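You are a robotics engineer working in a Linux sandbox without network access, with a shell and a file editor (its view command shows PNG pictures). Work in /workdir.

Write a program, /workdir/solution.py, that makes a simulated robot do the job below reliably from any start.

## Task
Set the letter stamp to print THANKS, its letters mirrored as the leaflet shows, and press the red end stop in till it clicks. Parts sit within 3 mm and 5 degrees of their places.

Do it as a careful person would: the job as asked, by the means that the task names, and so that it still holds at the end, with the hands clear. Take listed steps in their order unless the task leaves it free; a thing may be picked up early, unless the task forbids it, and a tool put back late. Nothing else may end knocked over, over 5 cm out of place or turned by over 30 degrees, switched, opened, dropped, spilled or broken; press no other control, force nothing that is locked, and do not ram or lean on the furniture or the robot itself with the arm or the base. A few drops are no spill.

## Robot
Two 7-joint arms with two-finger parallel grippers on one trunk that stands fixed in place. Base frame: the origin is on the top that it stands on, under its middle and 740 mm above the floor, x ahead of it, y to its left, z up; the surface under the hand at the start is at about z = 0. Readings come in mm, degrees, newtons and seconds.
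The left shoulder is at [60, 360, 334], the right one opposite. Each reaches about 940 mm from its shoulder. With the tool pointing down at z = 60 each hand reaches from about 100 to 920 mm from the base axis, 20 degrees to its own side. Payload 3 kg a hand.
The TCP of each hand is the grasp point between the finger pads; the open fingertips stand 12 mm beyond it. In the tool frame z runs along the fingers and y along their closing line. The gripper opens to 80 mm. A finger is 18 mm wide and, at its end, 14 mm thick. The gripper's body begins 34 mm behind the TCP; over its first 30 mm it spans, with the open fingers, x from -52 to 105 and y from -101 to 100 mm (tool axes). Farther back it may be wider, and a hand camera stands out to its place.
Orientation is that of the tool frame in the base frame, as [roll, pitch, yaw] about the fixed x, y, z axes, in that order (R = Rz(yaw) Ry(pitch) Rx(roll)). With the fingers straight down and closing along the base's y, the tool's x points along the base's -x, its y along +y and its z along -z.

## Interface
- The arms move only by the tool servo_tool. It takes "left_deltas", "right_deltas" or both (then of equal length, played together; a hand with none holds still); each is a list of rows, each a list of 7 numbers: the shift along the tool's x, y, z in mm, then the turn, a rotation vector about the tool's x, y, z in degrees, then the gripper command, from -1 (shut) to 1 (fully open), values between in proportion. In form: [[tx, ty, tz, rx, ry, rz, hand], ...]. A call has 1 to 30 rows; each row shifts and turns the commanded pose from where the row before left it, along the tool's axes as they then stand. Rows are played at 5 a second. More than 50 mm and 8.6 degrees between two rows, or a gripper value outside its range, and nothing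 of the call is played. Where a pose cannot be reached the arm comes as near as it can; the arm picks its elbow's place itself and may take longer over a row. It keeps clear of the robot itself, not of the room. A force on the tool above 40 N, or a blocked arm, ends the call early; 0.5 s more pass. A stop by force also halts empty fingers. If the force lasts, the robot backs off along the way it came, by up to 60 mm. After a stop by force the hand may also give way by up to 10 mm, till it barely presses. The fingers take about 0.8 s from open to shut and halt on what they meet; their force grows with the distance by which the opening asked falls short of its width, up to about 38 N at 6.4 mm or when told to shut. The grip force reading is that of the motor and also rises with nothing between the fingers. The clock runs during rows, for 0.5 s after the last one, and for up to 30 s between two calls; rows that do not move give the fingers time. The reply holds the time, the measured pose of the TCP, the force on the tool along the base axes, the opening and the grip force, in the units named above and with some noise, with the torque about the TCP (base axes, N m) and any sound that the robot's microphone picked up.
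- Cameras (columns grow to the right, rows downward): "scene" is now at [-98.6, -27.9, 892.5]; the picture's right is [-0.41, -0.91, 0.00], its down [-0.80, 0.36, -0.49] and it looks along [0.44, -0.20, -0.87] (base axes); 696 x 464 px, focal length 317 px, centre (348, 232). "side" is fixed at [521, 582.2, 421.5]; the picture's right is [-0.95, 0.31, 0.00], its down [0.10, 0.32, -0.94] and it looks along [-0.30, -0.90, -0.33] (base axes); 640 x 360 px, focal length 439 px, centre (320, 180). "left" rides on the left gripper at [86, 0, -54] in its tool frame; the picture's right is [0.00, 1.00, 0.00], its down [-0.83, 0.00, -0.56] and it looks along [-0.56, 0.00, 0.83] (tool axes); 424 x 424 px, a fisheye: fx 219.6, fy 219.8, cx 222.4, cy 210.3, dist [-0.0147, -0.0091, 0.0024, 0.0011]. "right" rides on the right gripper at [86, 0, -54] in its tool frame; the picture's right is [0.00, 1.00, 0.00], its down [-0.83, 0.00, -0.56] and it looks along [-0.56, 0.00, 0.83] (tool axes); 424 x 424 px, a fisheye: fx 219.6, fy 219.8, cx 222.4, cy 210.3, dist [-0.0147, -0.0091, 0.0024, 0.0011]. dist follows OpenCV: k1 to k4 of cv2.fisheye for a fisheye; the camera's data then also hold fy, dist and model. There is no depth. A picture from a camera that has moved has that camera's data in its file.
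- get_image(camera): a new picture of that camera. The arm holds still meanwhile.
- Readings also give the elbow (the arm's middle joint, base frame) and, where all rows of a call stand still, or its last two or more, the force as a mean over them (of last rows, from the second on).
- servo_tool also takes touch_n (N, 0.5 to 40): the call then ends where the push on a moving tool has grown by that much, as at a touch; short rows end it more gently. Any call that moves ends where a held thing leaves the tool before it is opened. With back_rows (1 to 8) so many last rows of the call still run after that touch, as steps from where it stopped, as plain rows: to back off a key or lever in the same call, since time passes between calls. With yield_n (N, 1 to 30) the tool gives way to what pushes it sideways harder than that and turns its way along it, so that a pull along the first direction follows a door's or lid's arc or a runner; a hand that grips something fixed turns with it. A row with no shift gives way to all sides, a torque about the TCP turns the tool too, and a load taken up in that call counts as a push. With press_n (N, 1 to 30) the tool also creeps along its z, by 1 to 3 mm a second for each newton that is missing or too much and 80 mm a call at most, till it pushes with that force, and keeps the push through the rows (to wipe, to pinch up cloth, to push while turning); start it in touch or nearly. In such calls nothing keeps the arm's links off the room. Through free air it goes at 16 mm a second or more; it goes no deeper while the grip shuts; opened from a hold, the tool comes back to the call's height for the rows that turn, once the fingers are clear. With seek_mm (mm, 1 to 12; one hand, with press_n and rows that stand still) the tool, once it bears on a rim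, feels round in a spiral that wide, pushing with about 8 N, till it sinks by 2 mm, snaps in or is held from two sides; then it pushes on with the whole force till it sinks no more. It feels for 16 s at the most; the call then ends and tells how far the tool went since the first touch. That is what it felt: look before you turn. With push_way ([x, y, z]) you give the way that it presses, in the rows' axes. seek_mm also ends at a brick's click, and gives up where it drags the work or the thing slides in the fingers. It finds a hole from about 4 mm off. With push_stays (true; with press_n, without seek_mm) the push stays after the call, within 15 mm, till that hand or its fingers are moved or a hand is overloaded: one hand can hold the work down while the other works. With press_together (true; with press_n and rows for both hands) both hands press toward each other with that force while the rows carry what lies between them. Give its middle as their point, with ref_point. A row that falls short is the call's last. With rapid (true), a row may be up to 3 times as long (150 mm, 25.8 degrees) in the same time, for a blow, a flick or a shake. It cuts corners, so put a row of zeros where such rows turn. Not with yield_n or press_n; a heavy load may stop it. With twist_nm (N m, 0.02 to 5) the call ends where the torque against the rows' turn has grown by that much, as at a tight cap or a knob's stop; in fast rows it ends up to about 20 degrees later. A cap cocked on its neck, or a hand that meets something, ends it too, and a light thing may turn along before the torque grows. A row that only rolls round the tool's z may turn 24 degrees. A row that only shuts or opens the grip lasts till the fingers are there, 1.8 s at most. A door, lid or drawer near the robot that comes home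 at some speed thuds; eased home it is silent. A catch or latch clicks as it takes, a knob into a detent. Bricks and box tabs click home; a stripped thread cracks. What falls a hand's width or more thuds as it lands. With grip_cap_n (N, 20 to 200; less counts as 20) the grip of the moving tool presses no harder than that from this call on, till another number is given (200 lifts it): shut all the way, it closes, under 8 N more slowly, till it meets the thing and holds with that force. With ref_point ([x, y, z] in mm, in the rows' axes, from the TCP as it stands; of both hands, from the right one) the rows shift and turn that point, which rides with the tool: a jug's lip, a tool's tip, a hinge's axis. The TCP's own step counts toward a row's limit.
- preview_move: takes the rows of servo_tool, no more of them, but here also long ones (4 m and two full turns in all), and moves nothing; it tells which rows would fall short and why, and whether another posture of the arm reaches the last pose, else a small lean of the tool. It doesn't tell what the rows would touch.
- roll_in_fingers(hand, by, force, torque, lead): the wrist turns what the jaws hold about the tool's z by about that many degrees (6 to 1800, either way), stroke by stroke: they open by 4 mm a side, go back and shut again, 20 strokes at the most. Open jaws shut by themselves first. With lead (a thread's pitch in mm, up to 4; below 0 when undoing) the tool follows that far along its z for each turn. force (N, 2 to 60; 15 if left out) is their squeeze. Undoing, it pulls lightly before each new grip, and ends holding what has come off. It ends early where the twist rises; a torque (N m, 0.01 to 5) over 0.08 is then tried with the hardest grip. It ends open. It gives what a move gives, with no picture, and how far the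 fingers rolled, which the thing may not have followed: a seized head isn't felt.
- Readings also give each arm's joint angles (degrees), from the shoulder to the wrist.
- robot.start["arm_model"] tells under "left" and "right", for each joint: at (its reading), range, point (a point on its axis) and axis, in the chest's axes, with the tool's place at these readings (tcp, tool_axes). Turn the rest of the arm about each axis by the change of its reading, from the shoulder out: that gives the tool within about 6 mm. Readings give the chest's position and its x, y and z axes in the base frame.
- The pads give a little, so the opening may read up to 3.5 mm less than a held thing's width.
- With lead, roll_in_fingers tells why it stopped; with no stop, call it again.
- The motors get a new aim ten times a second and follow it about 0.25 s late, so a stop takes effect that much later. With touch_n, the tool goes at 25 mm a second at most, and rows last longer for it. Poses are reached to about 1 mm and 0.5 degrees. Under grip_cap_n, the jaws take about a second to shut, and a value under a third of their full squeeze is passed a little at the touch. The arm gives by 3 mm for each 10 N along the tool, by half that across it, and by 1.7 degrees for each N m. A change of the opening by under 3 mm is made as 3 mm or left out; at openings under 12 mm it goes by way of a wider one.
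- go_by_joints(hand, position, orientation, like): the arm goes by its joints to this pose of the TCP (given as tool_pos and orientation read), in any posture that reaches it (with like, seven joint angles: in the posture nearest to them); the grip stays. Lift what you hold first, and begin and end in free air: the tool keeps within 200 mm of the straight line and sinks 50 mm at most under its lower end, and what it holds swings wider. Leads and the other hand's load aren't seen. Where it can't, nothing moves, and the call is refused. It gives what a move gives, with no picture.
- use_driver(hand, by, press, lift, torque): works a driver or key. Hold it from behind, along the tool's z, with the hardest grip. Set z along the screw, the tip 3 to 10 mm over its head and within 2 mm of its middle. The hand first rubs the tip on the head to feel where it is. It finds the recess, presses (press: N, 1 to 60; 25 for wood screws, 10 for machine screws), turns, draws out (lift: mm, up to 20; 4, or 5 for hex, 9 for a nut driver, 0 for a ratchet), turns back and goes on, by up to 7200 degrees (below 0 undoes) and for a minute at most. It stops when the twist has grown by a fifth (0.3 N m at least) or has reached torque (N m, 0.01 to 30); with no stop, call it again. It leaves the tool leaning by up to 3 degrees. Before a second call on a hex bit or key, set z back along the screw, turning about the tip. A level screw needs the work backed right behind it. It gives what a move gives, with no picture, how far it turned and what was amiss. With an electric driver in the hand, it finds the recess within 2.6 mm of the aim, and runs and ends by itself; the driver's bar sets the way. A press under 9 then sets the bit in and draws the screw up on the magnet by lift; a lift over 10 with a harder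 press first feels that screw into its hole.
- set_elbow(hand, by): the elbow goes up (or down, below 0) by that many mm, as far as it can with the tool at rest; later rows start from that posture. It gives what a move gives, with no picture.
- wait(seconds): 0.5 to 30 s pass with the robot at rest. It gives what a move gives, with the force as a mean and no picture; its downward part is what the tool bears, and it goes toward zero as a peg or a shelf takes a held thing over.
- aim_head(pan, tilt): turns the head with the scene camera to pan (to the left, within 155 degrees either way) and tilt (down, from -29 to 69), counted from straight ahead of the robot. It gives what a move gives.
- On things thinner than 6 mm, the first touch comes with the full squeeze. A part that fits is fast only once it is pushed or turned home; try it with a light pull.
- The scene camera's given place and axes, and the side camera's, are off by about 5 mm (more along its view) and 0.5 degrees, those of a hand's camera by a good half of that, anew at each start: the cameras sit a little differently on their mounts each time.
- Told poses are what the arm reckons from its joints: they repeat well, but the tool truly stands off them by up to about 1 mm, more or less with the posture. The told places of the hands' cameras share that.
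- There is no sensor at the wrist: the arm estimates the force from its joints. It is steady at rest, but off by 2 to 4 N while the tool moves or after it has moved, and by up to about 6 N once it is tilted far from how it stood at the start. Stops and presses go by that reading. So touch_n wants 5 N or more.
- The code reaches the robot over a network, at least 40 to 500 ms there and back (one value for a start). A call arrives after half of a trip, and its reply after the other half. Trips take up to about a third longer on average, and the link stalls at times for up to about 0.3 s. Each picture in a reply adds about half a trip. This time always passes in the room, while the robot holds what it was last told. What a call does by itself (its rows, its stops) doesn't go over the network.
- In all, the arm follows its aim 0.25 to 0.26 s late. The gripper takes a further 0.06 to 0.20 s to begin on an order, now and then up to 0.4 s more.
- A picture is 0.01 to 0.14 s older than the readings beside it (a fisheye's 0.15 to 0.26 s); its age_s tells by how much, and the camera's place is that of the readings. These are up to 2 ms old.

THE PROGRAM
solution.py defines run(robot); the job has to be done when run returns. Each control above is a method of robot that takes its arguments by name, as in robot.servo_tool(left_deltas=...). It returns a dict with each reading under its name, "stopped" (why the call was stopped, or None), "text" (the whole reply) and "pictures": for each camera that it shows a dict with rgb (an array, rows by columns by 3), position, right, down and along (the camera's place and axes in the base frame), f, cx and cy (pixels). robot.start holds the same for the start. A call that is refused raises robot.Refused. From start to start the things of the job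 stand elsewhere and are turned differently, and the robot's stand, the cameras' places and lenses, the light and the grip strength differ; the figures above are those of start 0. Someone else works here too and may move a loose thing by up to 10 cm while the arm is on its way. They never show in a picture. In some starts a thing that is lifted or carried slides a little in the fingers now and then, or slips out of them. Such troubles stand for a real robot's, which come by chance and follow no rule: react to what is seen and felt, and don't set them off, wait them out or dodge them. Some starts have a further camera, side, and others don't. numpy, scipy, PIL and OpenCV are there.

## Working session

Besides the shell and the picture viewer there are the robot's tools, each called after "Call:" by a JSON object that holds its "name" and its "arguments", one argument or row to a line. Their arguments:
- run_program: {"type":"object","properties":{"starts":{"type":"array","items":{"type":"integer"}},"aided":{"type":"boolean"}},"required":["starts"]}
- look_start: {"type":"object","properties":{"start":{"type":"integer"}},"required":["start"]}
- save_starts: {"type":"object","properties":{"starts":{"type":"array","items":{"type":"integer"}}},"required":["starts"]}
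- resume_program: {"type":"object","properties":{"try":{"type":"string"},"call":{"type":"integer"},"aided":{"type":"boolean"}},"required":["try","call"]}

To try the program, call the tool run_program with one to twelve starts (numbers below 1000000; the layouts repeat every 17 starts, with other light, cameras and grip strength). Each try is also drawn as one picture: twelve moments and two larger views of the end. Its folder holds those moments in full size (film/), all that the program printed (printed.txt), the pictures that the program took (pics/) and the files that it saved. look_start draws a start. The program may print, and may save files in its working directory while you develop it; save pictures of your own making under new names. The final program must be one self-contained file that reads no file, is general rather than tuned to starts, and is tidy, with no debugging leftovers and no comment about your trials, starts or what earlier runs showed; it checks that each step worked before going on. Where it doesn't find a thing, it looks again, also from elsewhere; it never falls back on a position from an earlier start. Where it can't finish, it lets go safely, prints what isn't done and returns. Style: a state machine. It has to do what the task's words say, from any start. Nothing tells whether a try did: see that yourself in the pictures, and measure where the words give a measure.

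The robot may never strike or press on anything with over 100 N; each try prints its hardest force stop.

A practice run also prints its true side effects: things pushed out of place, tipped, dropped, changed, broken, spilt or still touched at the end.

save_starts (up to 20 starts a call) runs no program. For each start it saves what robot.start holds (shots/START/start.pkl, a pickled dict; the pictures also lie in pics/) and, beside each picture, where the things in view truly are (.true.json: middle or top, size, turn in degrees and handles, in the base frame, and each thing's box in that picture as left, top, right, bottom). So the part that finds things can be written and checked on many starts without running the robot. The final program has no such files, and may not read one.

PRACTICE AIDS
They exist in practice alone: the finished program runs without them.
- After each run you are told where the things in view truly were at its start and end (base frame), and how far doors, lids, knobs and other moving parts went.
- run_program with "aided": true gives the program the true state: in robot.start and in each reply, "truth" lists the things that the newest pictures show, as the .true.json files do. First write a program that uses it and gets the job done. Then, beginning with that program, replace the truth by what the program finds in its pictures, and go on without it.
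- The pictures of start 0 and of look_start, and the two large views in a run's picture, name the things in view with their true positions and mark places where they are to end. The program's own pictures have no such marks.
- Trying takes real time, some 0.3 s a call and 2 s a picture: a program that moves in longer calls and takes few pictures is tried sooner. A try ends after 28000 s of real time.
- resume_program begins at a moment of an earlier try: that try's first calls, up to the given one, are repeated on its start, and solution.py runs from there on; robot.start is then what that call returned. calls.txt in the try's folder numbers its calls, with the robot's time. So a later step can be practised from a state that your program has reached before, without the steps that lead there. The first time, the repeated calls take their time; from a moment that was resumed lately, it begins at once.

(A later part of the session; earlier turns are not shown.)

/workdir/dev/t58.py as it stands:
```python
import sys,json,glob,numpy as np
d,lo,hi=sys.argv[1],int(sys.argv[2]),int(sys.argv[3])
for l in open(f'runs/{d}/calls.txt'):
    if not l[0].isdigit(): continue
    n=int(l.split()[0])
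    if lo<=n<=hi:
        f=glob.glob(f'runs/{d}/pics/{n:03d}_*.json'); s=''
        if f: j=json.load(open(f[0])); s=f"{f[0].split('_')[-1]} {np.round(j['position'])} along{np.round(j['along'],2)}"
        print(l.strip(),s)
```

```bash
cd /workdir && cat src/45_find.py && grep -n "NEIGHBOURS\|WORK_AREA\|ROOM" src/*.py
```

```text
# ---------------------------------------------------------------- finding things

def find_mount(picture, gap):
    """Where the camera sits on the hand, from where it sees the dark pads on the white fingers."""
    edges = []
    for way in (1, -1):
        inner, outer = way * (gap / 2 + 2.5), way * (gap / 2 + 9.27)
        corners = [(9, inner, 9.27), (9, outer, 9.27), (9, outer, -4.66), (-10.1, outer, -4.66),
                   (-10.1, inner, -4.66)]
        edges += [outline(corners[:3][::-way], (1, 0, 0), LIGHTER, 1.0, closed=False),
                  outline(corners[2:][::-way], (0, 0, -1), LIGHTER, 1.0, closed=False)]
    edges = carry_edges(inverse(CAMERA_MOUNT), np.concatenate(edges))
    view, slack = View(picture, np.eye(4)), (3, 3, 5, 0.1, 0.1, 0.3)
    guess, _ = max((view.fit(shift(*offset), edges, slack, (7, 4, 2))
                    for offset in lattice((0, -5, 5), (0, -5, 5), (0, -5, 5))),
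                   key=lambda fitted: fitted[1])
    error, share = view.fit(shift(*guess[:3, 3]), edges, slack)
    return CAMERA_MOUNT @ inverse(error), share


def find_pattern(views, tint, inside, outside, area, yaws, cell=4.0):
    """The level pose at which the points `inside` have a tint and those `outside` have not.

    Returns the pose, within the x and y ranges of `area`, and a score of up to 1.
    """
    margin = int(np.linalg.norm(outside[:, :2], axis=1).max() / cell) + 2
    xs, ys = (np.arange(low - margin * cell, high + margin * cell, cell) for low, high in area)
    layers = {}
    for z in {*inside[:, 2], *outside[:, 2]}:
        points = lattice(xs, ys, [z]).reshape(len(xs), len(ys), 3)
        seen = np.array([view.shows(points) for view in views])
        tints = np.array([view.sample(view.pixels(points), tint(view)) for view in views])
        layers[z] = ((tints - 0.5) * seen).sum(0) / np.maximum(seen.sum(0), 1)

    def mean_at(points, yaw):
        total = 0
        for (i, j, _), z in zip(np.round(carry(turn("z", yaw), points) / cell).astype(int),
                                points[:, 2]):
            total = total + layers[z][margin + i:i - margin, margin + j:j - margin]
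        return total / len(points)

    scores = np.array([mean_at(inside, yaw) - mean_at(outside, yaw) for yaw in yaws])
    k, i, j = np.unravel_index(cv2.GaussianBlur(scores, (3, 3), 0).argmax(), scores.shape)
    return level(xs[margin + i], ys[margin + j], yaws[k]), scores[k, i, j]


def align_ends(view, stamp):
    """Slide the stamp's frame along the slot to where the holder's brown ends, seen from above.

    The slot's and the cradle's ends lie close by, and an edge fit could take them for the rim's.
    """
    def brown_at(offset):
        points = carry(stamp, lattice(slides + offset, span(-15, 15, 3), [RIM]))
        return view.sample(view.pixels(points), view.brown).reshape(len(slides), -1).mean(1)

    slides = span(-14, 14, 1)
    inside, outside = HOLDER.half[0] - 2.5, HOLDER.half[0] + 2.5
    contrast = sum(brown_at(way * inside) - brown_at(way * outside) for way in (1, -1))
    return stamp @ shift(slides[contrast.argmax()])


def fit_holder(view, stamp, slack, reaches, blockers=()):
    """Fit the stamp's frame to the outline of the holder's rim; also tells how well it agrees."""
    edges = outline(HOLDER.corners()[[1, 5, 7, 3]], (0, 0, 1), LESS_RED, 2.5)
    placed = carry_edges(stamp, edges)
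    averted = ((view.eye - placed[:, 0]) * placed[:, 2]).sum(1) < 0
    seen = view.shows(placed[:, 0], blockers)
    return view.fit(stamp, edges[averted & seen], slack, reaches)


def find_holder(views, area):
    """The stamp's frame, roughly and but for a half turn, with a score."""
    inside = lattice(span(-80, 80, 10), (-16, 0, 16), [RIM])
    outside = np.concatenate([lattice(span(-80, 80, 16), (-30, 30), [RIM]),
                              lattice((-93, 93), span(-16, 16, 6), [RIM])])
    return find_pattern(views, lambda view: view.brown, inside, outside, area, np.arange(0, 180, 5))


def orient_holder(view, stamp):
    """Of the frame and its half turn, the one that has the dark peg hole where it belongs."""
    def brightness(pose):
        spots = lattice(PEG_HOLE + span(-3, 3, 1), span(-3, 3, 1), [SLOT_FLOOR])
        return np.percentile(view.sample(view.pixels(carry(pose, spots)), view.light), 25)

    return min(stamp, stamp @ turn("z", 180), key=brightness)


def find_leaflet(views, stamp):
    """The leaflet's frame, from the two brown pictures along its lower edge, with a score."""
    inside = np.concatenate([lattice(span(16, 188, 14), (34, 50, 66), [0]),
                             lattice(span(-172, -24, 14), (50, 66), [0]),
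                             lattice(span(-80, -24, 14), [34], [0])])
    outside = np.concatenate([lattice(span(10, 190, 15), (18, 82), [0]),
                              lattice(span(-180, -130, 12), [18], [0]),
                              lattice((-194, -187, -8, 2, 200, 206), (34, 50, 66), [0])])
    corners = carry(stamp, lattice((-260, 260), (70, 320), [0]))[:, :2]
    return find_pattern(views, lambda view: view.warm, carry(SHEET, inside), carry(SHEET, outside),
                        list(zip(corners.min(0), corners.max(0))),
                        heading_of(stamp) + np.arange(-35, 35.1, 1.25))


def find_spots(view, stamp, blockers, cell=3.0):
    """Middles of the wooden or red patches on the table below the camera.

    In bright light bare wood burns out to a pale yellow; it is then told by outshining the table.
    """
    reach = 1.25 * view.eye[2]
    steps = np.arange(-reach, reach, cell)
    points = lattice(view.eye[0] + steps, view.eye[1] + steps, [HALF_HEIGHT])
    points = points.reshape(len(steps), len(steps), 3)
    pixels = view.pixels(points)
    tint, light, hue = (view.sample(pixels, image) for image in (view.warm, view.light, view.hue))
    shine = cv2.morphologyEx(light, cv2.MORPH_TOPHAT, np.ones((15, 15)))
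    tint[(light > 230) & (shine > 40) & (hue < -0.025)] = 1
    warm = tint > 0
    tint[warm] *= (view.shows(farther(view.eye, points[warm]), blockers)
                   & (WORK_AREA.moved(stamp).distance(points[warm]) < 0)
                   & (NEIGHBOURS.moved(stamp).distance(points[warm]) > 10))
    tint = cv2.GaussianBlur(cv2.morphologyEx(tint, cv2.MORPH_CLOSE, np.ones((3, 3))), (0, 0), 2.6)
    spots = points[(tint == cv2.dilate(tint, np.ones((9, 9)))) & (tint > 0.3)]
    return spots[np.linalg.norm(spots[:, :2] - view.eye[:2], axis=1) < reach - 25]


def farther(eye, points):
    """Where the lines of sight through some points meet the table."""
    return eye + (points - eye) * (eye[2] / np.maximum(eye[2] - points[..., 2:], 1))


GLYPH_SCALE, GLYPH_MIDDLE = 8, 160
GLYPH_MAPS = {letter: cv2.fillPoly(np.zeros((2 * GLYPH_MIDDLE + 1,) * 2, np.uint8),
                                   [np.int32(np.round(ring * GLYPH_SCALE + GLYPH_MIDDLE))
                                    for ring in rings], 1) for letter, rings in GLYPHS.items()}


def draw_face(part, eye, points):
    """How light a block's face is along lines of sight, and which of them meet the face."""
    rays = points - eye
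    dark = np.zeros(len(points), bool)
    for z in (TYPE_FACE, (TYPE_FACE + TYPE_FOOT) / 2, TYPE_FOOT):
        hits = eye[:2] + rays[:, :2] * (z - eye[2]) / np.minimum(rays[:, 2:], -1e-3)
        cells = np.clip(hits * GLYPH_SCALE + GLYPH_MIDDLE + 0.5, 0, 2 * GLYPH_MIDDLE).astype(int)
        dark |= GLYPH_MAPS[part.name][cells[:, 1], cells[:, 0]] > 0
    return ~dark, dark | (np.abs(hits) < part.body.half[:2] - 1.2).all(1)


def draw_shape(part, eye, points):
    """The hue that a part shows along lines of sight, and which of them pass near it."""
    beyond = eye + 2 * (points - eye)
    body, extra, near = (box.hides(eye, beyond) for box in (
        part.body, part.extra, part.bounds.moved(np.eye(4), 8 if part.name == STOP else 3)))
    if part.name == STOP:
        return body | extra, near
    rubber = extra & (~body | (eye[2] > WOOD_TOP))
    return np.where(rubber, 0.8, -1.0 * body) * draw_face(part, eye, points)[0], near


Match = namedtuple("Match", "score part pose")
ON_LEVEL = (2, 2, 0, 0, 0, 6)  # slack of a part that rests on something level


def level_shifts(reach, step):
    return lattice(span(-reach, reach, step), span(-reach, reach, step), [0])


def recognise(view, guesses, shifts, blockers=(), by_face=True):
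    """Compare the picture with drawings of parts in poses near one another, each at many shifts.

    A block is told by its face or by its shape, the stop by its shape. Returns the best match
    for each guess, best first; the score is the correlation.
    """
    is_stop = guesses[0][0].name == STOP
    by_face = by_face and not is_stop
    middle = np.mean([carry(pose, (0, 0, TYPE_FOOT * by_face)) for _, pose in guesses], 0)
    image, draw = ((view.evened(middle), draw_face) if by_face else
                   (view.crimson if is_stop else view.hue, draw_shape))
    way = unit(middle - view.eye)
    right = unit(np.cross(view.camera[:3, 1], way))
    steps = np.linspace(-1, 1, 41) * (18 if by_face else 27)
    grid = middle + lattice(steps, steps) @ [right, np.cross(way, right)]
    values = view.sample(view.pixels(grid + shifts[:, None]), image)
    values -= values.mean(1, keepdims=True)
    seen = view.shows(grid, blockers) if by_face else view.shows(farther(view.eye, grid), blockers)
    blur = 1.1 * np.linalg.norm(middle - view.eye) / view.focal[0] / (steps[1] - steps[0])
    drawings, masks, shares = [], [], []
    for part, pose in guesses:
        back = inverse(pose)
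        drawing, mask = draw(part, carry(back, view.eye), carry(back, grid))
        needed = mask if by_face else drawing != 0
        shares.append(seen[needed].sum() / max(60, needed.sum()))
        drawing = cv2.GaussianBlur(np.float32(drawing).reshape(41, 41), (0, 0), blur).ravel()
        mask = mask & seen
        drawings.append((drawing - drawing[mask].sum() / max(1, mask.sum())) * mask)
        masks.append(mask)
    drawings, masks = np.float32(drawings).T, np.float32(masks).T
    spread = values ** 2 @ masks - (values @ masks) ** 2 / np.maximum(masks.sum(0), 1)
    scores = values @ drawings / np.sqrt(np.maximum(spread, 0) * (drawings ** 2).sum(0) + 1)
    scores *= np.clip(np.array(shares) / 0.75, 0, 1)
    matches = [Match(float(column.max()), part, shift(*shifts[column.argmax()]) @ pose)
               for (part, pose), column in zip(guesses, scores.T)]
    return sorted(matches, key=lambda match: -match.score)


def part_edges(part, eye):
    """The edges that a part shows to an eye, which is given in its own frame."""
    edges = silhouette(part.body, eye, LESS_RED if part.name == STOP else ANYTHING)
    beside = edges[:, 0] + edges[:, 2]
    if part.name == STOP:
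        edges[:, 0] -= 0.2 * edges[:, 2]  # they are rounded
        return edges[~part.extra.moved(np.eye(4), 1.0).hides(eye, 2 * beside - eye)]
    edges = [edges[edges[:, 0, 2] < WOOD_TOP - 1]]
    seam = outline(part.body.corners()[[1, 5, 7, 3]], (0, 0, 1), LESS_YELLOW, 1.5)
    shown = (unit(eye - seam[:, 0]) * seam[:, 2]).sum(1) > 0.25
    seam[:, 2] = 0, 0, 1
    edges.append(seam[shown])
    if unit(eye - (0, 0, TYPE_FACE))[2] > 0.25:
        letter = np.concatenate([outline(np.insert(ring, 2, TYPE_FACE, 1), (0, 0, 1), LIGHTER, 1.2)
                                 for ring in GLYPHS[part.name]])
        letter[((eye - letter[:, 0]) * letter[:, 2]).sum(1) > 0, 0, 2] = TYPE_FOOT
        edges.append(letter[draw_face(part, eye, letter[:, 0] + 1.2 * letter[:, 2])[0]])
    return np.concatenate(edges)


def fit_part(view, part, pose, axes, slack, reaches, blockers=()):
    """Fit a part's pose to the picture's edges, moving it along and about `axes` by `slack`.

    Also tells the share of its edges that agree.
    """
    pivot = axes.copy()
    pivot[:3, 3] = pose[:3, 3]
    edges = carry_edges(pose, part_edges(part, carry(inverse(pose), view.eye)))
    edges = edges[view.shows(edges[:, 0], blockers)]
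    fitted, share = view.fit(pivot, carry_edges(inverse(pivot), edges), slack, reaches)
    return fitted @ inverse(pivot) @ pose, share


def refine(view, match, axes, slack, blockers=(), by_face=True):
    """A match fitted to the picture's edges and scored anew."""
    pixel = np.linalg.norm(match.pose[:3, 3] - view.eye) / view.focal[0]
    reaches = (np.clip(1.6 / pixel, 1.5, 3.5), 2, 1.5, 1.5)
    pose, _ = fit_part(view, match.part, match.pose, axes, slack, reaches, blockers)
    return recognise(view, [(match.part, pose)], np.zeros((1, 3)), blockers, by_face)[0]


def facing(view, match):
    """Where a fallen block's letter faces: to the side that has a rosy strip, or else down."""
    top = carry(match.pose, match.part.body.corners())[:, 2].max()
    sides = [level(*match.pose[:2, 3], level_axis(match.pose) + yaw, top)
             for yaw in range(0, 360, 90)]
    lines = lattice(span(9, 17, 1), span(-7, 7, 1), [0]).reshape(9, -1, 3)
    red, green, blue = np.transpose([view.sample(view.pixels(carry(side, lines))).mean(1)
                                     for side in sides])
    rosy = (red - green - 0.8 * np.abs(green - blue)).max(0) / red.max()
    return sides[rosy.argmax()][:3, 0] if rosy.max() > np.sort(rosy)[-2] + 0.015 else (0, 0, -1)


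def find_fallen(view, part, spot, blockers):
    """The best match for a part that lies on a side or upside down at a spot."""
    guesses = [(part, part.resting(level(*spot[:2], yaw) @ rest))
               for rest in FALLEN for yaw in range(0, 360, 10)]
    matches = recognise(view, guesses, level_shifts(9, 1.5), blockers, by_face=False)
    if part.name != STOP:
        way = facing(view, matches[0])
        matches = [match for match in matches if match.pose[:3, 2] @ way > 0.95]
    return max((refine(view, match, np.eye(4), ON_LEVEL, blockers, by_face=False)
                for match in matches[:4]), key=lambda match: match.score)


def find_on_holder(view, stamp, blockers):
    """The middle of a patch on the holder that is not of its brown, in the stamp's frame."""
    xs, ys = span(-82, 82, 2), span(-18, 18, 2)
    points = carry(stamp, lattice(xs, ys, [RIM])).reshape(len(xs), len(ys), 3)
    pixels = view.pixels(points)
    red, green, blue = np.log(view.sample(pixels) + 10).transpose(2, 0, 1)
    on_rim = np.abs(ys) > 15
    brown = (red - green) / np.median((red - green)[:, on_rim])
    wooden = (brown < 0.8) & (green - blue > 0.8 * (red - green))
    lighter = green > np.median(green[:, on_rim]) + 0.2
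    odd = wooden | lighter | (brown < 0.45) | (view.sample(pixels, view.crimson) > 0.8)
    patch = cv2.morphologyEx(np.float32(odd & view.shows(points, blockers)), cv2.MORPH_CLOSE,
                             np.ones((5, 5)))
    patch = cv2.GaussianBlur(patch, (0, 0), 4, borderType=cv2.BORDER_CONSTANT)
    if patch.max() < 0.43:
        return None
    point = points[patch > 0.8 * patch.max()].mean(0)
    return carry(inverse(stamp), point + (view.eye - point) * TYPE_FOOT / (view.eye[2] - RIM))


def find_hold(view, part, tool, hold):
    """The tool's pose in the frame of the part that it holds, allowing for a slide; or None."""
    expected = tool @ inverse(hold)
    here = shift(*expected[:3, 3])
    fits = [fit_part(view, part, shift(*tool[:3, :3] @ slide) @ here @ spin(tool[:3, 1] * angle)
                     @ inverse(here) @ expected, tool, (2, 0.3, 2, 0.5, 1, 0.5), (5, 3, 1.5, 1.5))
            for angle in (0, -9, 9) for slide in lattice((0, -4, 4), [0], (0, -4, 4, 8))]
    pose, share = max(fits, key=lambda fit: fit[1] - np.dot(apart(fit[0], expected), (0.015, 0.03)))
    return inverse(pose) @ tool if share > 0.6 else None


src/20_kit.py:16:WORK_AREA = Box((-560, 370), (-370, 400), (-10, 200))
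src/20_kit.py:17:NEIGHBOURS = Box((-1200, -365), (-150, 412), (0, 40), pad=5)  # another kit
src/20_kit.py:18:ROOM = [Box((378, 900), (-3000, 3000), (-500, 3000), pad=8),  # side wall
src/20_kit.py:21:        NEIGHBOURS, Box((-720, -520), (140, 350), (0, 140), pad=10)]
src/45_find.py:117:                   & (WORK_AREA.moved(stamp).distance(points[warm]) < 0)
src/45_find.py:118:                   & (NEIGHBOURS.moved(stamp).distance(points[warm]) > 10))
src/60_scene.py:28:        boxes = [] if self.bench is None else [box.moved(self.bench) for box in ROOM]
```

```bash
cd /workdir && cat src/50_arm.py && cat dev/replay.py && ls runs | tail -15 && cat runs/033_start676/printed.txt
```

```text
# ---------------------------------------------------------------- moving

OUT_OF_REACH = "its aim is out of reach"


class Arm:
    """One arm with its gripper and camera."""

    def __init__(self, robot, readings, sounds, side):
        self.robot, self.readings, self.sounds, self.side = robot, readings, sounds, side
        self.aim = self.tool
        self.grip = 1.0
        self.mount = CAMERA_MOUNT
        self.shunned = []  # tool poses that have proved of no use

    def _read(self, name):
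        return np.array(self.readings[f"{self.side}_{name}"], float)

    @property
    def tool(self):
        pose = shift(*self._read("tool_pos"))
        pose[:3, :3] = Rotation.from_euler("xyz", self._read("orientation"), True).as_matrix()
        return pose

    @property
    def joints(self):
        return self._read("joint angles")

    @property
    def gap(self):
        return float(self._read("finger_gap"))

    @property
    def force(self):
        return self._read("ft_force")

    @property
    def holding(self):
        return self.grip == -1 and self.gap > 8

    def is_at(self, tool):
        return np.less(apart(self.tool, tool), (6, 5)).all()

    def shuns(self, tool):
        return any(np.less(apart(tool, pose), (60, 8)).all() for pose in self.shunned)

    def _note(self, reply):
        self.readings.update(reply)
        self.sounds.append(str(reply.get("heard", "")))
        return reply["stopped"]

    def _play(self, poses, rest=0, **options):
        """Lead the tool through poses, one to a row."""
        steps = [inverse(a) @ b for a, b in zip([self.aim, *poses], poses)] + [np.eye(4)] * rest
        rows = [[*map(float, [*step[:3, 3], *rotation_vector(step)]), self.grip] for step in steps]
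        try:
            reply = self.robot.servo_tool(**{f"{self.side}_deltas": rows}, **options)
        except self.robot.Refused as refusal:
            raise Setback(f"the {self.side} arm was refused a move: {refusal}")
        stopped = self._note(reply)
        start, self.aim = self.aim, self.tool if stopped else poses[-1]
        if stopped and "on the row's line" in stopped:
            way = poses[-1][:3, 3] - start[:3, 3]
            share = (self.tool[:3, 3] - start[:3, 3]) @ way / max(way @ way, 1e-6)
            self.aim = between(start, poses[-1], share)
        elif "out of reach" in reply["text"]:
            self.aim = self.tool
            if np.greater(apart(self.tool, poses[-1]), (2.5, 2)).any():
                self.shunned.append(poses[-1])
                stopped = stopped or OUT_OF_REACH
        return stopped

    def move(self, target, speed=100.0, touch=None, rest=0):
        """Go straight to a pose. Returns None, or why the arm stopped on the way."""
        length, angle = apart(self.aim, target)
        count = int(np.clip(np.ceil(max(5 * length / speed, angle / 6)), 1, 30 - rest))
        return self._play([between(self.aim, target, (k + 1) / count) for k in range(count)],
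                          rest, **({"touch_n": touch} if touch else {}))

    def go(self, target, **options):
        """A move that is to meet nothing."""
        stopped = self.move(target, **options)
        if stopped:
            raise Setback(f"the {self.side} arm was stopped: {stopped}")

    def seek(self, push, radius):
        """Press straight down, and feel round till the thing in the fingers sinks into its hole."""
        self._play([self.aim], 4, press_n=push, seek_mm=radius,
                   push_way=(-self.tool[2, :3]).tolist())
        self.aim = self.tool

    def take_bearings(self):
        """In free air, reckon from the measured pose if it has strayed from the commanded one."""
        distance, angle = apart(self.aim, self.tool)
        if distance > 1.0 or angle > 1.0:
            self.aim = self.tool

    def open_to(self, gap):
        grip = float(np.clip(gap / 40 - 1, -1, 1))
        if grip != self.grip:
            self.grip = grip
            self._play([self.aim])

    def swing(self, joints):
        """Go to a posture by the joints, in pieces short enough to keep to the straight way.

        Tells whether the arm got there; it goes no farther once it has strayed from that way.
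        """
        start = self.joints
        count = int(np.ceil((np.abs(joints - start) / [45, 35, 60, 45, 90, 60, 150]).max()))
        postures = np.linspace(start, joints, count + 1)
        for before, after in zip(postures, postures[1:]):
            tool = link_frames(self.side, after)[6]
            angles = Rotation.from_matrix(tool[:3, :3]).as_euler("xyz", True)
            try:
                stopped = self._note(self.robot.go_by_joints(
                    hand=self.side, position=tool[:3, 3].tolist(), orientation=angles.tolist(),
                    like=after.tolist()))
                self.aim = self.tool if stopped else tool
            except self.robot.Refused:
                stopped = self._play(link_frames(self.side, np.linspace(before, after, 30))[:, 6])
            if stopped not in (None, OUT_OF_REACH):
                raise Setback(f"the {self.side} arm was stopped: {stopped}")
            if not self.is_at(tool) or np.abs(self.joints - after).max() > 8:
                self.aim = self.tool
                return False
        return True

    def picture(self):
        return self.robot.get_image(camera=self.side)["pictures"][self.side]

    def look(self):
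        self.move(self.aim)
        screens = [box.moved(self.tool, 0.7) for box in HAND_BODY[:2] + fingers(self.gap + 2)]
        return View(self.picture(), self.tool @ self.mount, screens)


class Hands:
    """Both arms, of which one works at a time, and the ways that they take."""

    def __init__(self, robot, scene):
        readings = dict(robot.start)
        self.scene = scene
        self.sounds = []
        self.arms = {side: Arm(robot, readings, self.sounds, side) for side in SIDES}
        self.working = self.arms["left"]

    def heard(self, *words):
        return any(word in sound for word in words for sound in self.sounds)

    def other(self, arm):
        return self.arms[SIDES[arm.side == "left"]]

    def router(self, arm, posture, load, margin=15):
        space = Space(arm.side, self.scene.obstacles(), self.other(arm).joints)
        return Router(space, arm.joints, posture, hand_points(arm.gap, load), margin)

    def travel(self, arm, posture, load=()):
        """Take a free way to a posture, with the boxes `load` given in the tool's frame.

        The way is planned anew whenever the arm has strayed from it.
        """
        goal, too_wide = link_frames(arm.side, posture)[6], np.inf
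        for margin in (15, 15, 28, 15, 8, 8):
            if margin < too_wide:
                route = self.router(arm, posture, load, margin).shortest()
                if route is None:
                    too_wide = margin
                elif all(map(arm.swing, route)) or arm.is_at(goal):
                    return
        arm.shunned.append(goal)
        raise Setback(f"the {arm.side} arm has no free way")

    def work_with(self, side):
        """Make one arm the working one, and have the other wait out of its way."""
        idle = self.other(self.arms[side])
        if apart(idle.tool, link_frames(idle.side, PARKED)[6])[0] > 20:
            self.working = idle
            self.travel(idle, PARKED)
        self.working = self.arms[side]

    def look_from(self, eye, headings=(180, 150, 210, 120, 240, 90, 270, 0), tilts=(15, 30)):
        """A view from a point, by the camera that gets there most easily; None if neither does."""
        tools = [shift(*eye) @ downward(heading, tilt) @ shift(*-CAMERA_MOUNT[:3, 3])
                 for tilt in tilts for heading in headings]
        room_known = self.scene.bench is not None
        for arm in [self.working, self.other(self.working)] if room_known else [self.arms["left"]]:
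            idle = PARKED if room_known else self.other(arm).joints
            space, options = Space(arm.side, self.scene.obstacles(), idle), []
            points = hand_points(arm.gap)
            for rank, tool in enumerate(tools):
                room = min(space.hand_room(tool, points)[0], carry(tool, points)[:, 2].min())
                found = room > 12 and not arm.shuns(tool) and space.posture([tool], arm.joints)
                options += [(found[1] + 12 * rank, found[0])] if found else []
            if options:
                if room_known:
                    self.work_with(arm.side)
                self.working = arm
                self.travel(arm, min(options, key=lambda option: option[0])[1])
                return arm.look()
        return None


# replay: offsets of the letters in the holder's frame over a final run's pictures (mounts calibrated)
import sys,re,os,json
exec(open('dev/data.py').read())
HOLD={1:(275,-222),4:(325,-272),13:(325,-272),10:(325,-472)}
def raw(path):
    j=json.load(open(path+'.json')); j['rgb']=cv2.imread(path+'.png')[...,::-1]
    T=np.eye(4); T[:3,:3]=np.array([j['right'],j['down'],j['along']]).T; T[:3,3]=j['position']
    return j,T@inverse(CAMERA_MOUNT)
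def replay(d,last=None):
    s=int(d.split('start')[1]); hx,hy=HOLD.get(s%17,(325,-172))
    fs=sorted(f[:-5] for f in glob.glob(d+'/pics/*.json') if re.search('left|right',f) and '/000_' not in f)
    M={}
    for f in fs:
        side=f.split('_')[-1]
        if side not in M:
            m,sh=find_mount(raw(f)[0],80.)
            if sh>0.6: M[side]=m
    for f in fs[-last:] if last else fs[2:]:
        side=f.split('_')[-1]; j,tool=raw(f)
        if np.linalg.norm(np.array(j['position'][:2])-(hx,hy))>170 or j['position'][2]>330: continue
        v=View(j,tool@M[side],[b.moved(tool,.7) for b in HAND_BODY[:2]+fingers(40)])
        sc=Scene(); sc.bench=sc.stamp=level(hx,hy,-90)
        sc.row=list(sc.wanted)
        for p in sc.row: p.pose=sc.stamp@p.place()
        ok=sc.follow_stamp(v); ok=sc.follow_stamp(v)
        if not ok: continue
        out=[]
        for p in sc.wanted[:6]:
            q=sc.find_in_slot(v,p)
            out.append(np.nan if q is None else (inverse(sc.stamp@p.place())@q)[0,3])
        print(d[5:],f.split('/')[-1],v.eye.round(),'holder',(sc.stamp[:2,3]-(hx,hy)).round(1),np.round(out,1),flush=True)
def first_views(d):
    fs=sorted(f[:-5] for f in glob.glob(d+'/pics/*_left.json') if '/000_' not in f)
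    m,sh=find_mount(raw(fs[0])[0],80.); k=1
    while sh<=.6: m,sh=find_mount(raw(fs[k])[0],80.); k+=1
    out=[]
    for f in fs[k:k+4]:
        j,tool=raw(f); out.append((f,View(j,tool@m,[b.moved(tool,.7) for b in HAND_BODY[:2]+fingers(82)])))
    return out
031_start664
031_start665
032_start656
033_start666
033_start667
033_start668
033_start669
033_start670
033_start671
033_start672
033_start673
033_start676
033_start681
033_start690
033_start707
The letter T is in the slot.
The letter H is in the slot.
The letter A is in the slot.
The letter N is in the slot.
CARRY: the left arm was stopped: stopped (left hand): the held thing left the tool; the commanded pose is now the measured one
SEARCH: the letter K was not found
SEARCH: the letter K was not found
SEARCH: the letter K was not found
Not done: the letter K is not in its place; the letter S is not in its place; the end stop is not in its place; the end stop has not clicked.
```

```bash
cd /workdir && ls runs/033_start676 runs/033_start676/pics | head -120 | tr '\n' ' ' && python3 dev/t58.py 033_start676 185 210 2>&1 | cut -c1-260 | head -60
```

```text
runs/033_start676: calls.txt film film.png pics printed.txt solution.py  runs/033_start676/pics: 000_left.json 000_left.png 000_right.json 000_right.png 000_scene.json 000_scene.png 000_side.json 000_side.png 001_left.json 001_left.png 002_right.json 002_right.png 006_left.json 006_left.png 012_left.json 012_left.png 017_left.json 017_left.png 021_left.json 021_left.png 026_left.json 026_left.png 033_left.json 033_left.png 040_left.json 040_left.png 052_left.json 052_left.png 062_left.json 062_left.png 074_right.json 074_right.png 093_right.json 093_right.png 099_right.json 099_right.png 115_right.json 115_right.png 122_left.json 122_left.png 133_left.json 133_left.png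 142_left.json 142_left.png 151_right.json 151_right.png 163_right.json 163_right.png 171_right.json 171_right.png 176_right.json 176_right.png 187_right.json 187_right.png 199_right.json 199_right.png 207_left.json 207_left.png 222_left.json 222_left.png 228_left.json 228_left.png 239_left.json 239_left.png 242_left.json 242_left.png 246_left.json 246_left.png 249_left.json 249_left.png 253_left.json 253_left.png 256_left.json 256_left.png 260_left.json 260_left.png 263_left.json 263_left.png 266_left.json 266_left.png 271_left.json 271_left.png 275_left.json 275_left.png 279_left.json 279_left.png 282_left.json 282_left.png 290_right.json 290_right.png 293_right.json 293_right.png 297_right.json 297_right.png 301_right.json 301_right.png 304_right.json 304_right.png 307_right.json 307_right.png 310_right.json 310_right.png 313_right.json 313_right.png 316_right.json 316_right.png 319_right.json 319_right.png 323_right.json 323_right.png 326_right.json 185 286.4 s servo_tool 
186 288.8 s servo_tool 
187 289.5 s servo_tool right.json [ 324. -323.  220.] along[-0.    0.18 -0.98]
188 289.6 s get_image 
189 293.6 s servo_tool 
190 296.1 s go_by_joints 
191 297.3 s go_by_joints 
192 298.1 s servo_tool 
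193 298.2 s get_image 
194 299.8 s servo_tool 
195 302.2 s servo_tool 
196 303.2 s servo_tool 
197 305.3 s servo_tool 
198 307.0 s servo_tool 
199 308.5 s go_by_joints right.json [ 323. -322.  221.] along[ 0.    0.19 -0.98]
200 310.0 s go_by_joints 
201 311.6 s go_by_joints 
202 312.4 s servo_tool 
203 312.4 s get_image 
204 314.0 s go_by_joints 
205 314.8 s servo_tool 
206 314.8 s get_image 
207 319.6 s go_by_joints left.json [ 256. -209.  150.] along[-0.76 -0.21 -0.62]
208 323.2 s go_by_joints 
209 324.0 s servo_tool 
210 324.0 s get_image 
```

```bash
cd /workdir && python3 -c "
import cv2,numpy as np
fs=['275_left','338_left','396_right']
ims=[cv2.resize(cv2.imread('runs/033_start676/pics/%s.png'%f),None,fx=1.5,fy=1.5,interpolation=cv2.INTER_CUBIC) for f in fs]
cv2.imwrite('/tmp/nb.png',np.hstack(ims))"
```

```text
(no output)
```

View /tmp/nb.png

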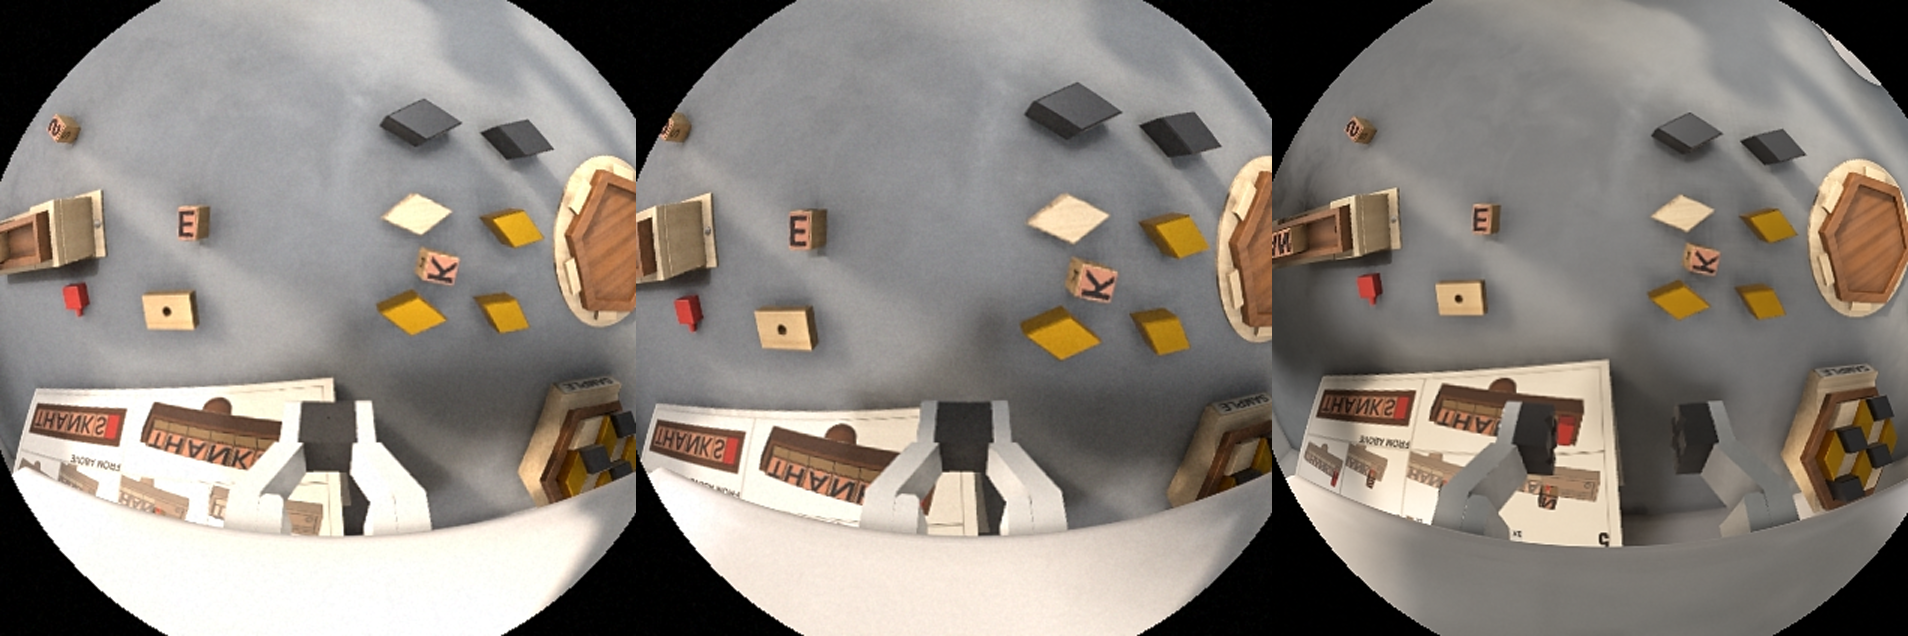

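```bash
cd /workdir && sed -n 195,250p runs/033_start676/calls.txt | cut -c1-200; cat dev/t58.py; cat dev/build.sh; cat dev/data.py | head -60
```

```text
195 302.2 s servo_tool
196 303.2 s servo_tool
197 305.3 s servo_tool
198 307.0 s servo_tool
199 308.5 s go_by_joints
200 310.0 s go_by_joints
201 311.6 s go_by_joints
202 312.4 s servo_tool
203 312.4 s get_image
204 314.0 s go_by_joints
205 314.8 s servo_tool
206 314.8 s get_image
207 319.6 s go_by_joints
208 323.2 s go_by_joints
209 324.0 s servo_tool
210 324.0 s get_image
211 326.8 s go_by_joints
212 327.6 s servo_tool
213 327.6 s get_image
214 329.9 s go_by_joints
215 330.6 s servo_tool
216 330.7 s get_image
217 333.0 s go_by_joints
218 333.7 s servo_tool
219 333.8 s get_image
220 336.1 s go_by_joints
221 337.5 s go_by_joints
222 338.2 s servo_tool
223 338.3 s get_image
224 340.2 s go_by_joints
225 341.0 s servo_tool
226 341.1 s get_image
227 344.0 s go_by_joints
228 344.8 s servo_tool
229 344.8 s get_image
230 346.9 s go_by_joints
231 348.4 s go_by_joints
232 349.3 s servo_tool
233 349.4 s get_image
234 351.8 s go_by_joints
235 353.5 s go_by_joints
236 354.3 s servo_tool
237 354.4 s get_image
238 357.9 s go_by_joints
239 361.1 s go_by_joints
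240 361.9 s servo_tool
241 361.9 s get_image
242 363.6 s go_by_joints
243 364.6 s servo_tool
244 364.6 s get_image
245 368.2 s go_by_joints
246 370.5 s go_by_joints
247 372.8 s go_by_joints
248 374.4 s go_by_joints
249 376.1 s go_by_joints
250 376.8 s servo_tool
import sys,json,glob,numpy as np
d,lo,hi=sys.argv[1],int(sys.argv[2]),int(sys.argv[3])
for l in open(f'runs/{d}/calls.txt'):
    if not l[0].isdigit(): continue
    n=int(l.split()[0])
    if lo<=n<=hi:
        f=glob.glob(f'runs/{d}/pics/{n:03d}_*.json'); s=''
        if f: j=json.load(open(f[0])); s=f"{f[0].split('_')[-1]} {np.round(j['position'])} along{np.round(j['along'],2)}"
        print(l.strip(),s)
#!/bin/sh
# build.sh [final]
cd /workdir
cat src/*.py > solution.py
[ "$1" = final ] || cat dev/hooks.py >> solution.py
python3 -m py_compile solution.py && wc -l solution.py
import sys,pickle,glob; sys.path.insert(0,'dev')
from cam import tile,save,grid
for f in sorted(glob.glob('src/*.py')): exec(compile(open(f).read(),f,"exec"))
np.set_printoptions(suppress=True,precision=2,linewidth=200)
def toolpose(st,s):
    T=shift(*st[s+'_tool_pos']); T[:3,:3]=Rotation.from_euler('xyz',st[s+'_orientation'],True).as_matrix(); return T
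def screens_(tool,gap): return [b.moved(tool,1.5) for b in HAND_BODY[:2]+fingers(gap)]
MOUNTS=pickle.load(open('dev/mounts.pkl','rb'))
RUNS=['005_start14','005_start3','005_start7']
def views():
    for run in RUNS:
        T,log=pickle.load(open(f'runs/{run}/log.pkl','rb'))
        for tag,s,p,st in log:
            tool=toolpose(st,s); yield run,T,tag,s,View(p,tool@MOUNTS[run,s],screens_(tool,80)),tool
def rect(v,pose,w,h,res):
    u,vv=np.meshgrid((np.arange(int(w/res))+.5)*res-w/2,(np.arange(int(h/res))+.5)*res-h/2)
    return v.sample(v.pixels(carry(pose,np.stack([u,-vv,0*u],-1))))
def u8(im): return np.clip(im,0,255).astype(np.uint8)
def load(run): return pickle.load(open(f'runs/{run}/views.pkl','rb'))
def view_of(d): return View(d['picture'],d['tool']@d['mount'],[b.moved(d['tool'],0.7) for b in HAND_BODY[:2]+fingers(d['gap']+2)])
def scene_from(d):
    sc=Scene(); sc.bench,sc.stamp,sc.leaflet=d['bench'],d['stamp'],d['leaflet']
    for n,p in d['poses'].items(): sc.parts[n].pose=p
    sc.row=[sc.parts[n] for n in d['row']]; sc.strays=list(d.get('strays',[])); return sc
def fmt(T): return f'{T[:3,3]}{rotation_vector(T)}'
```

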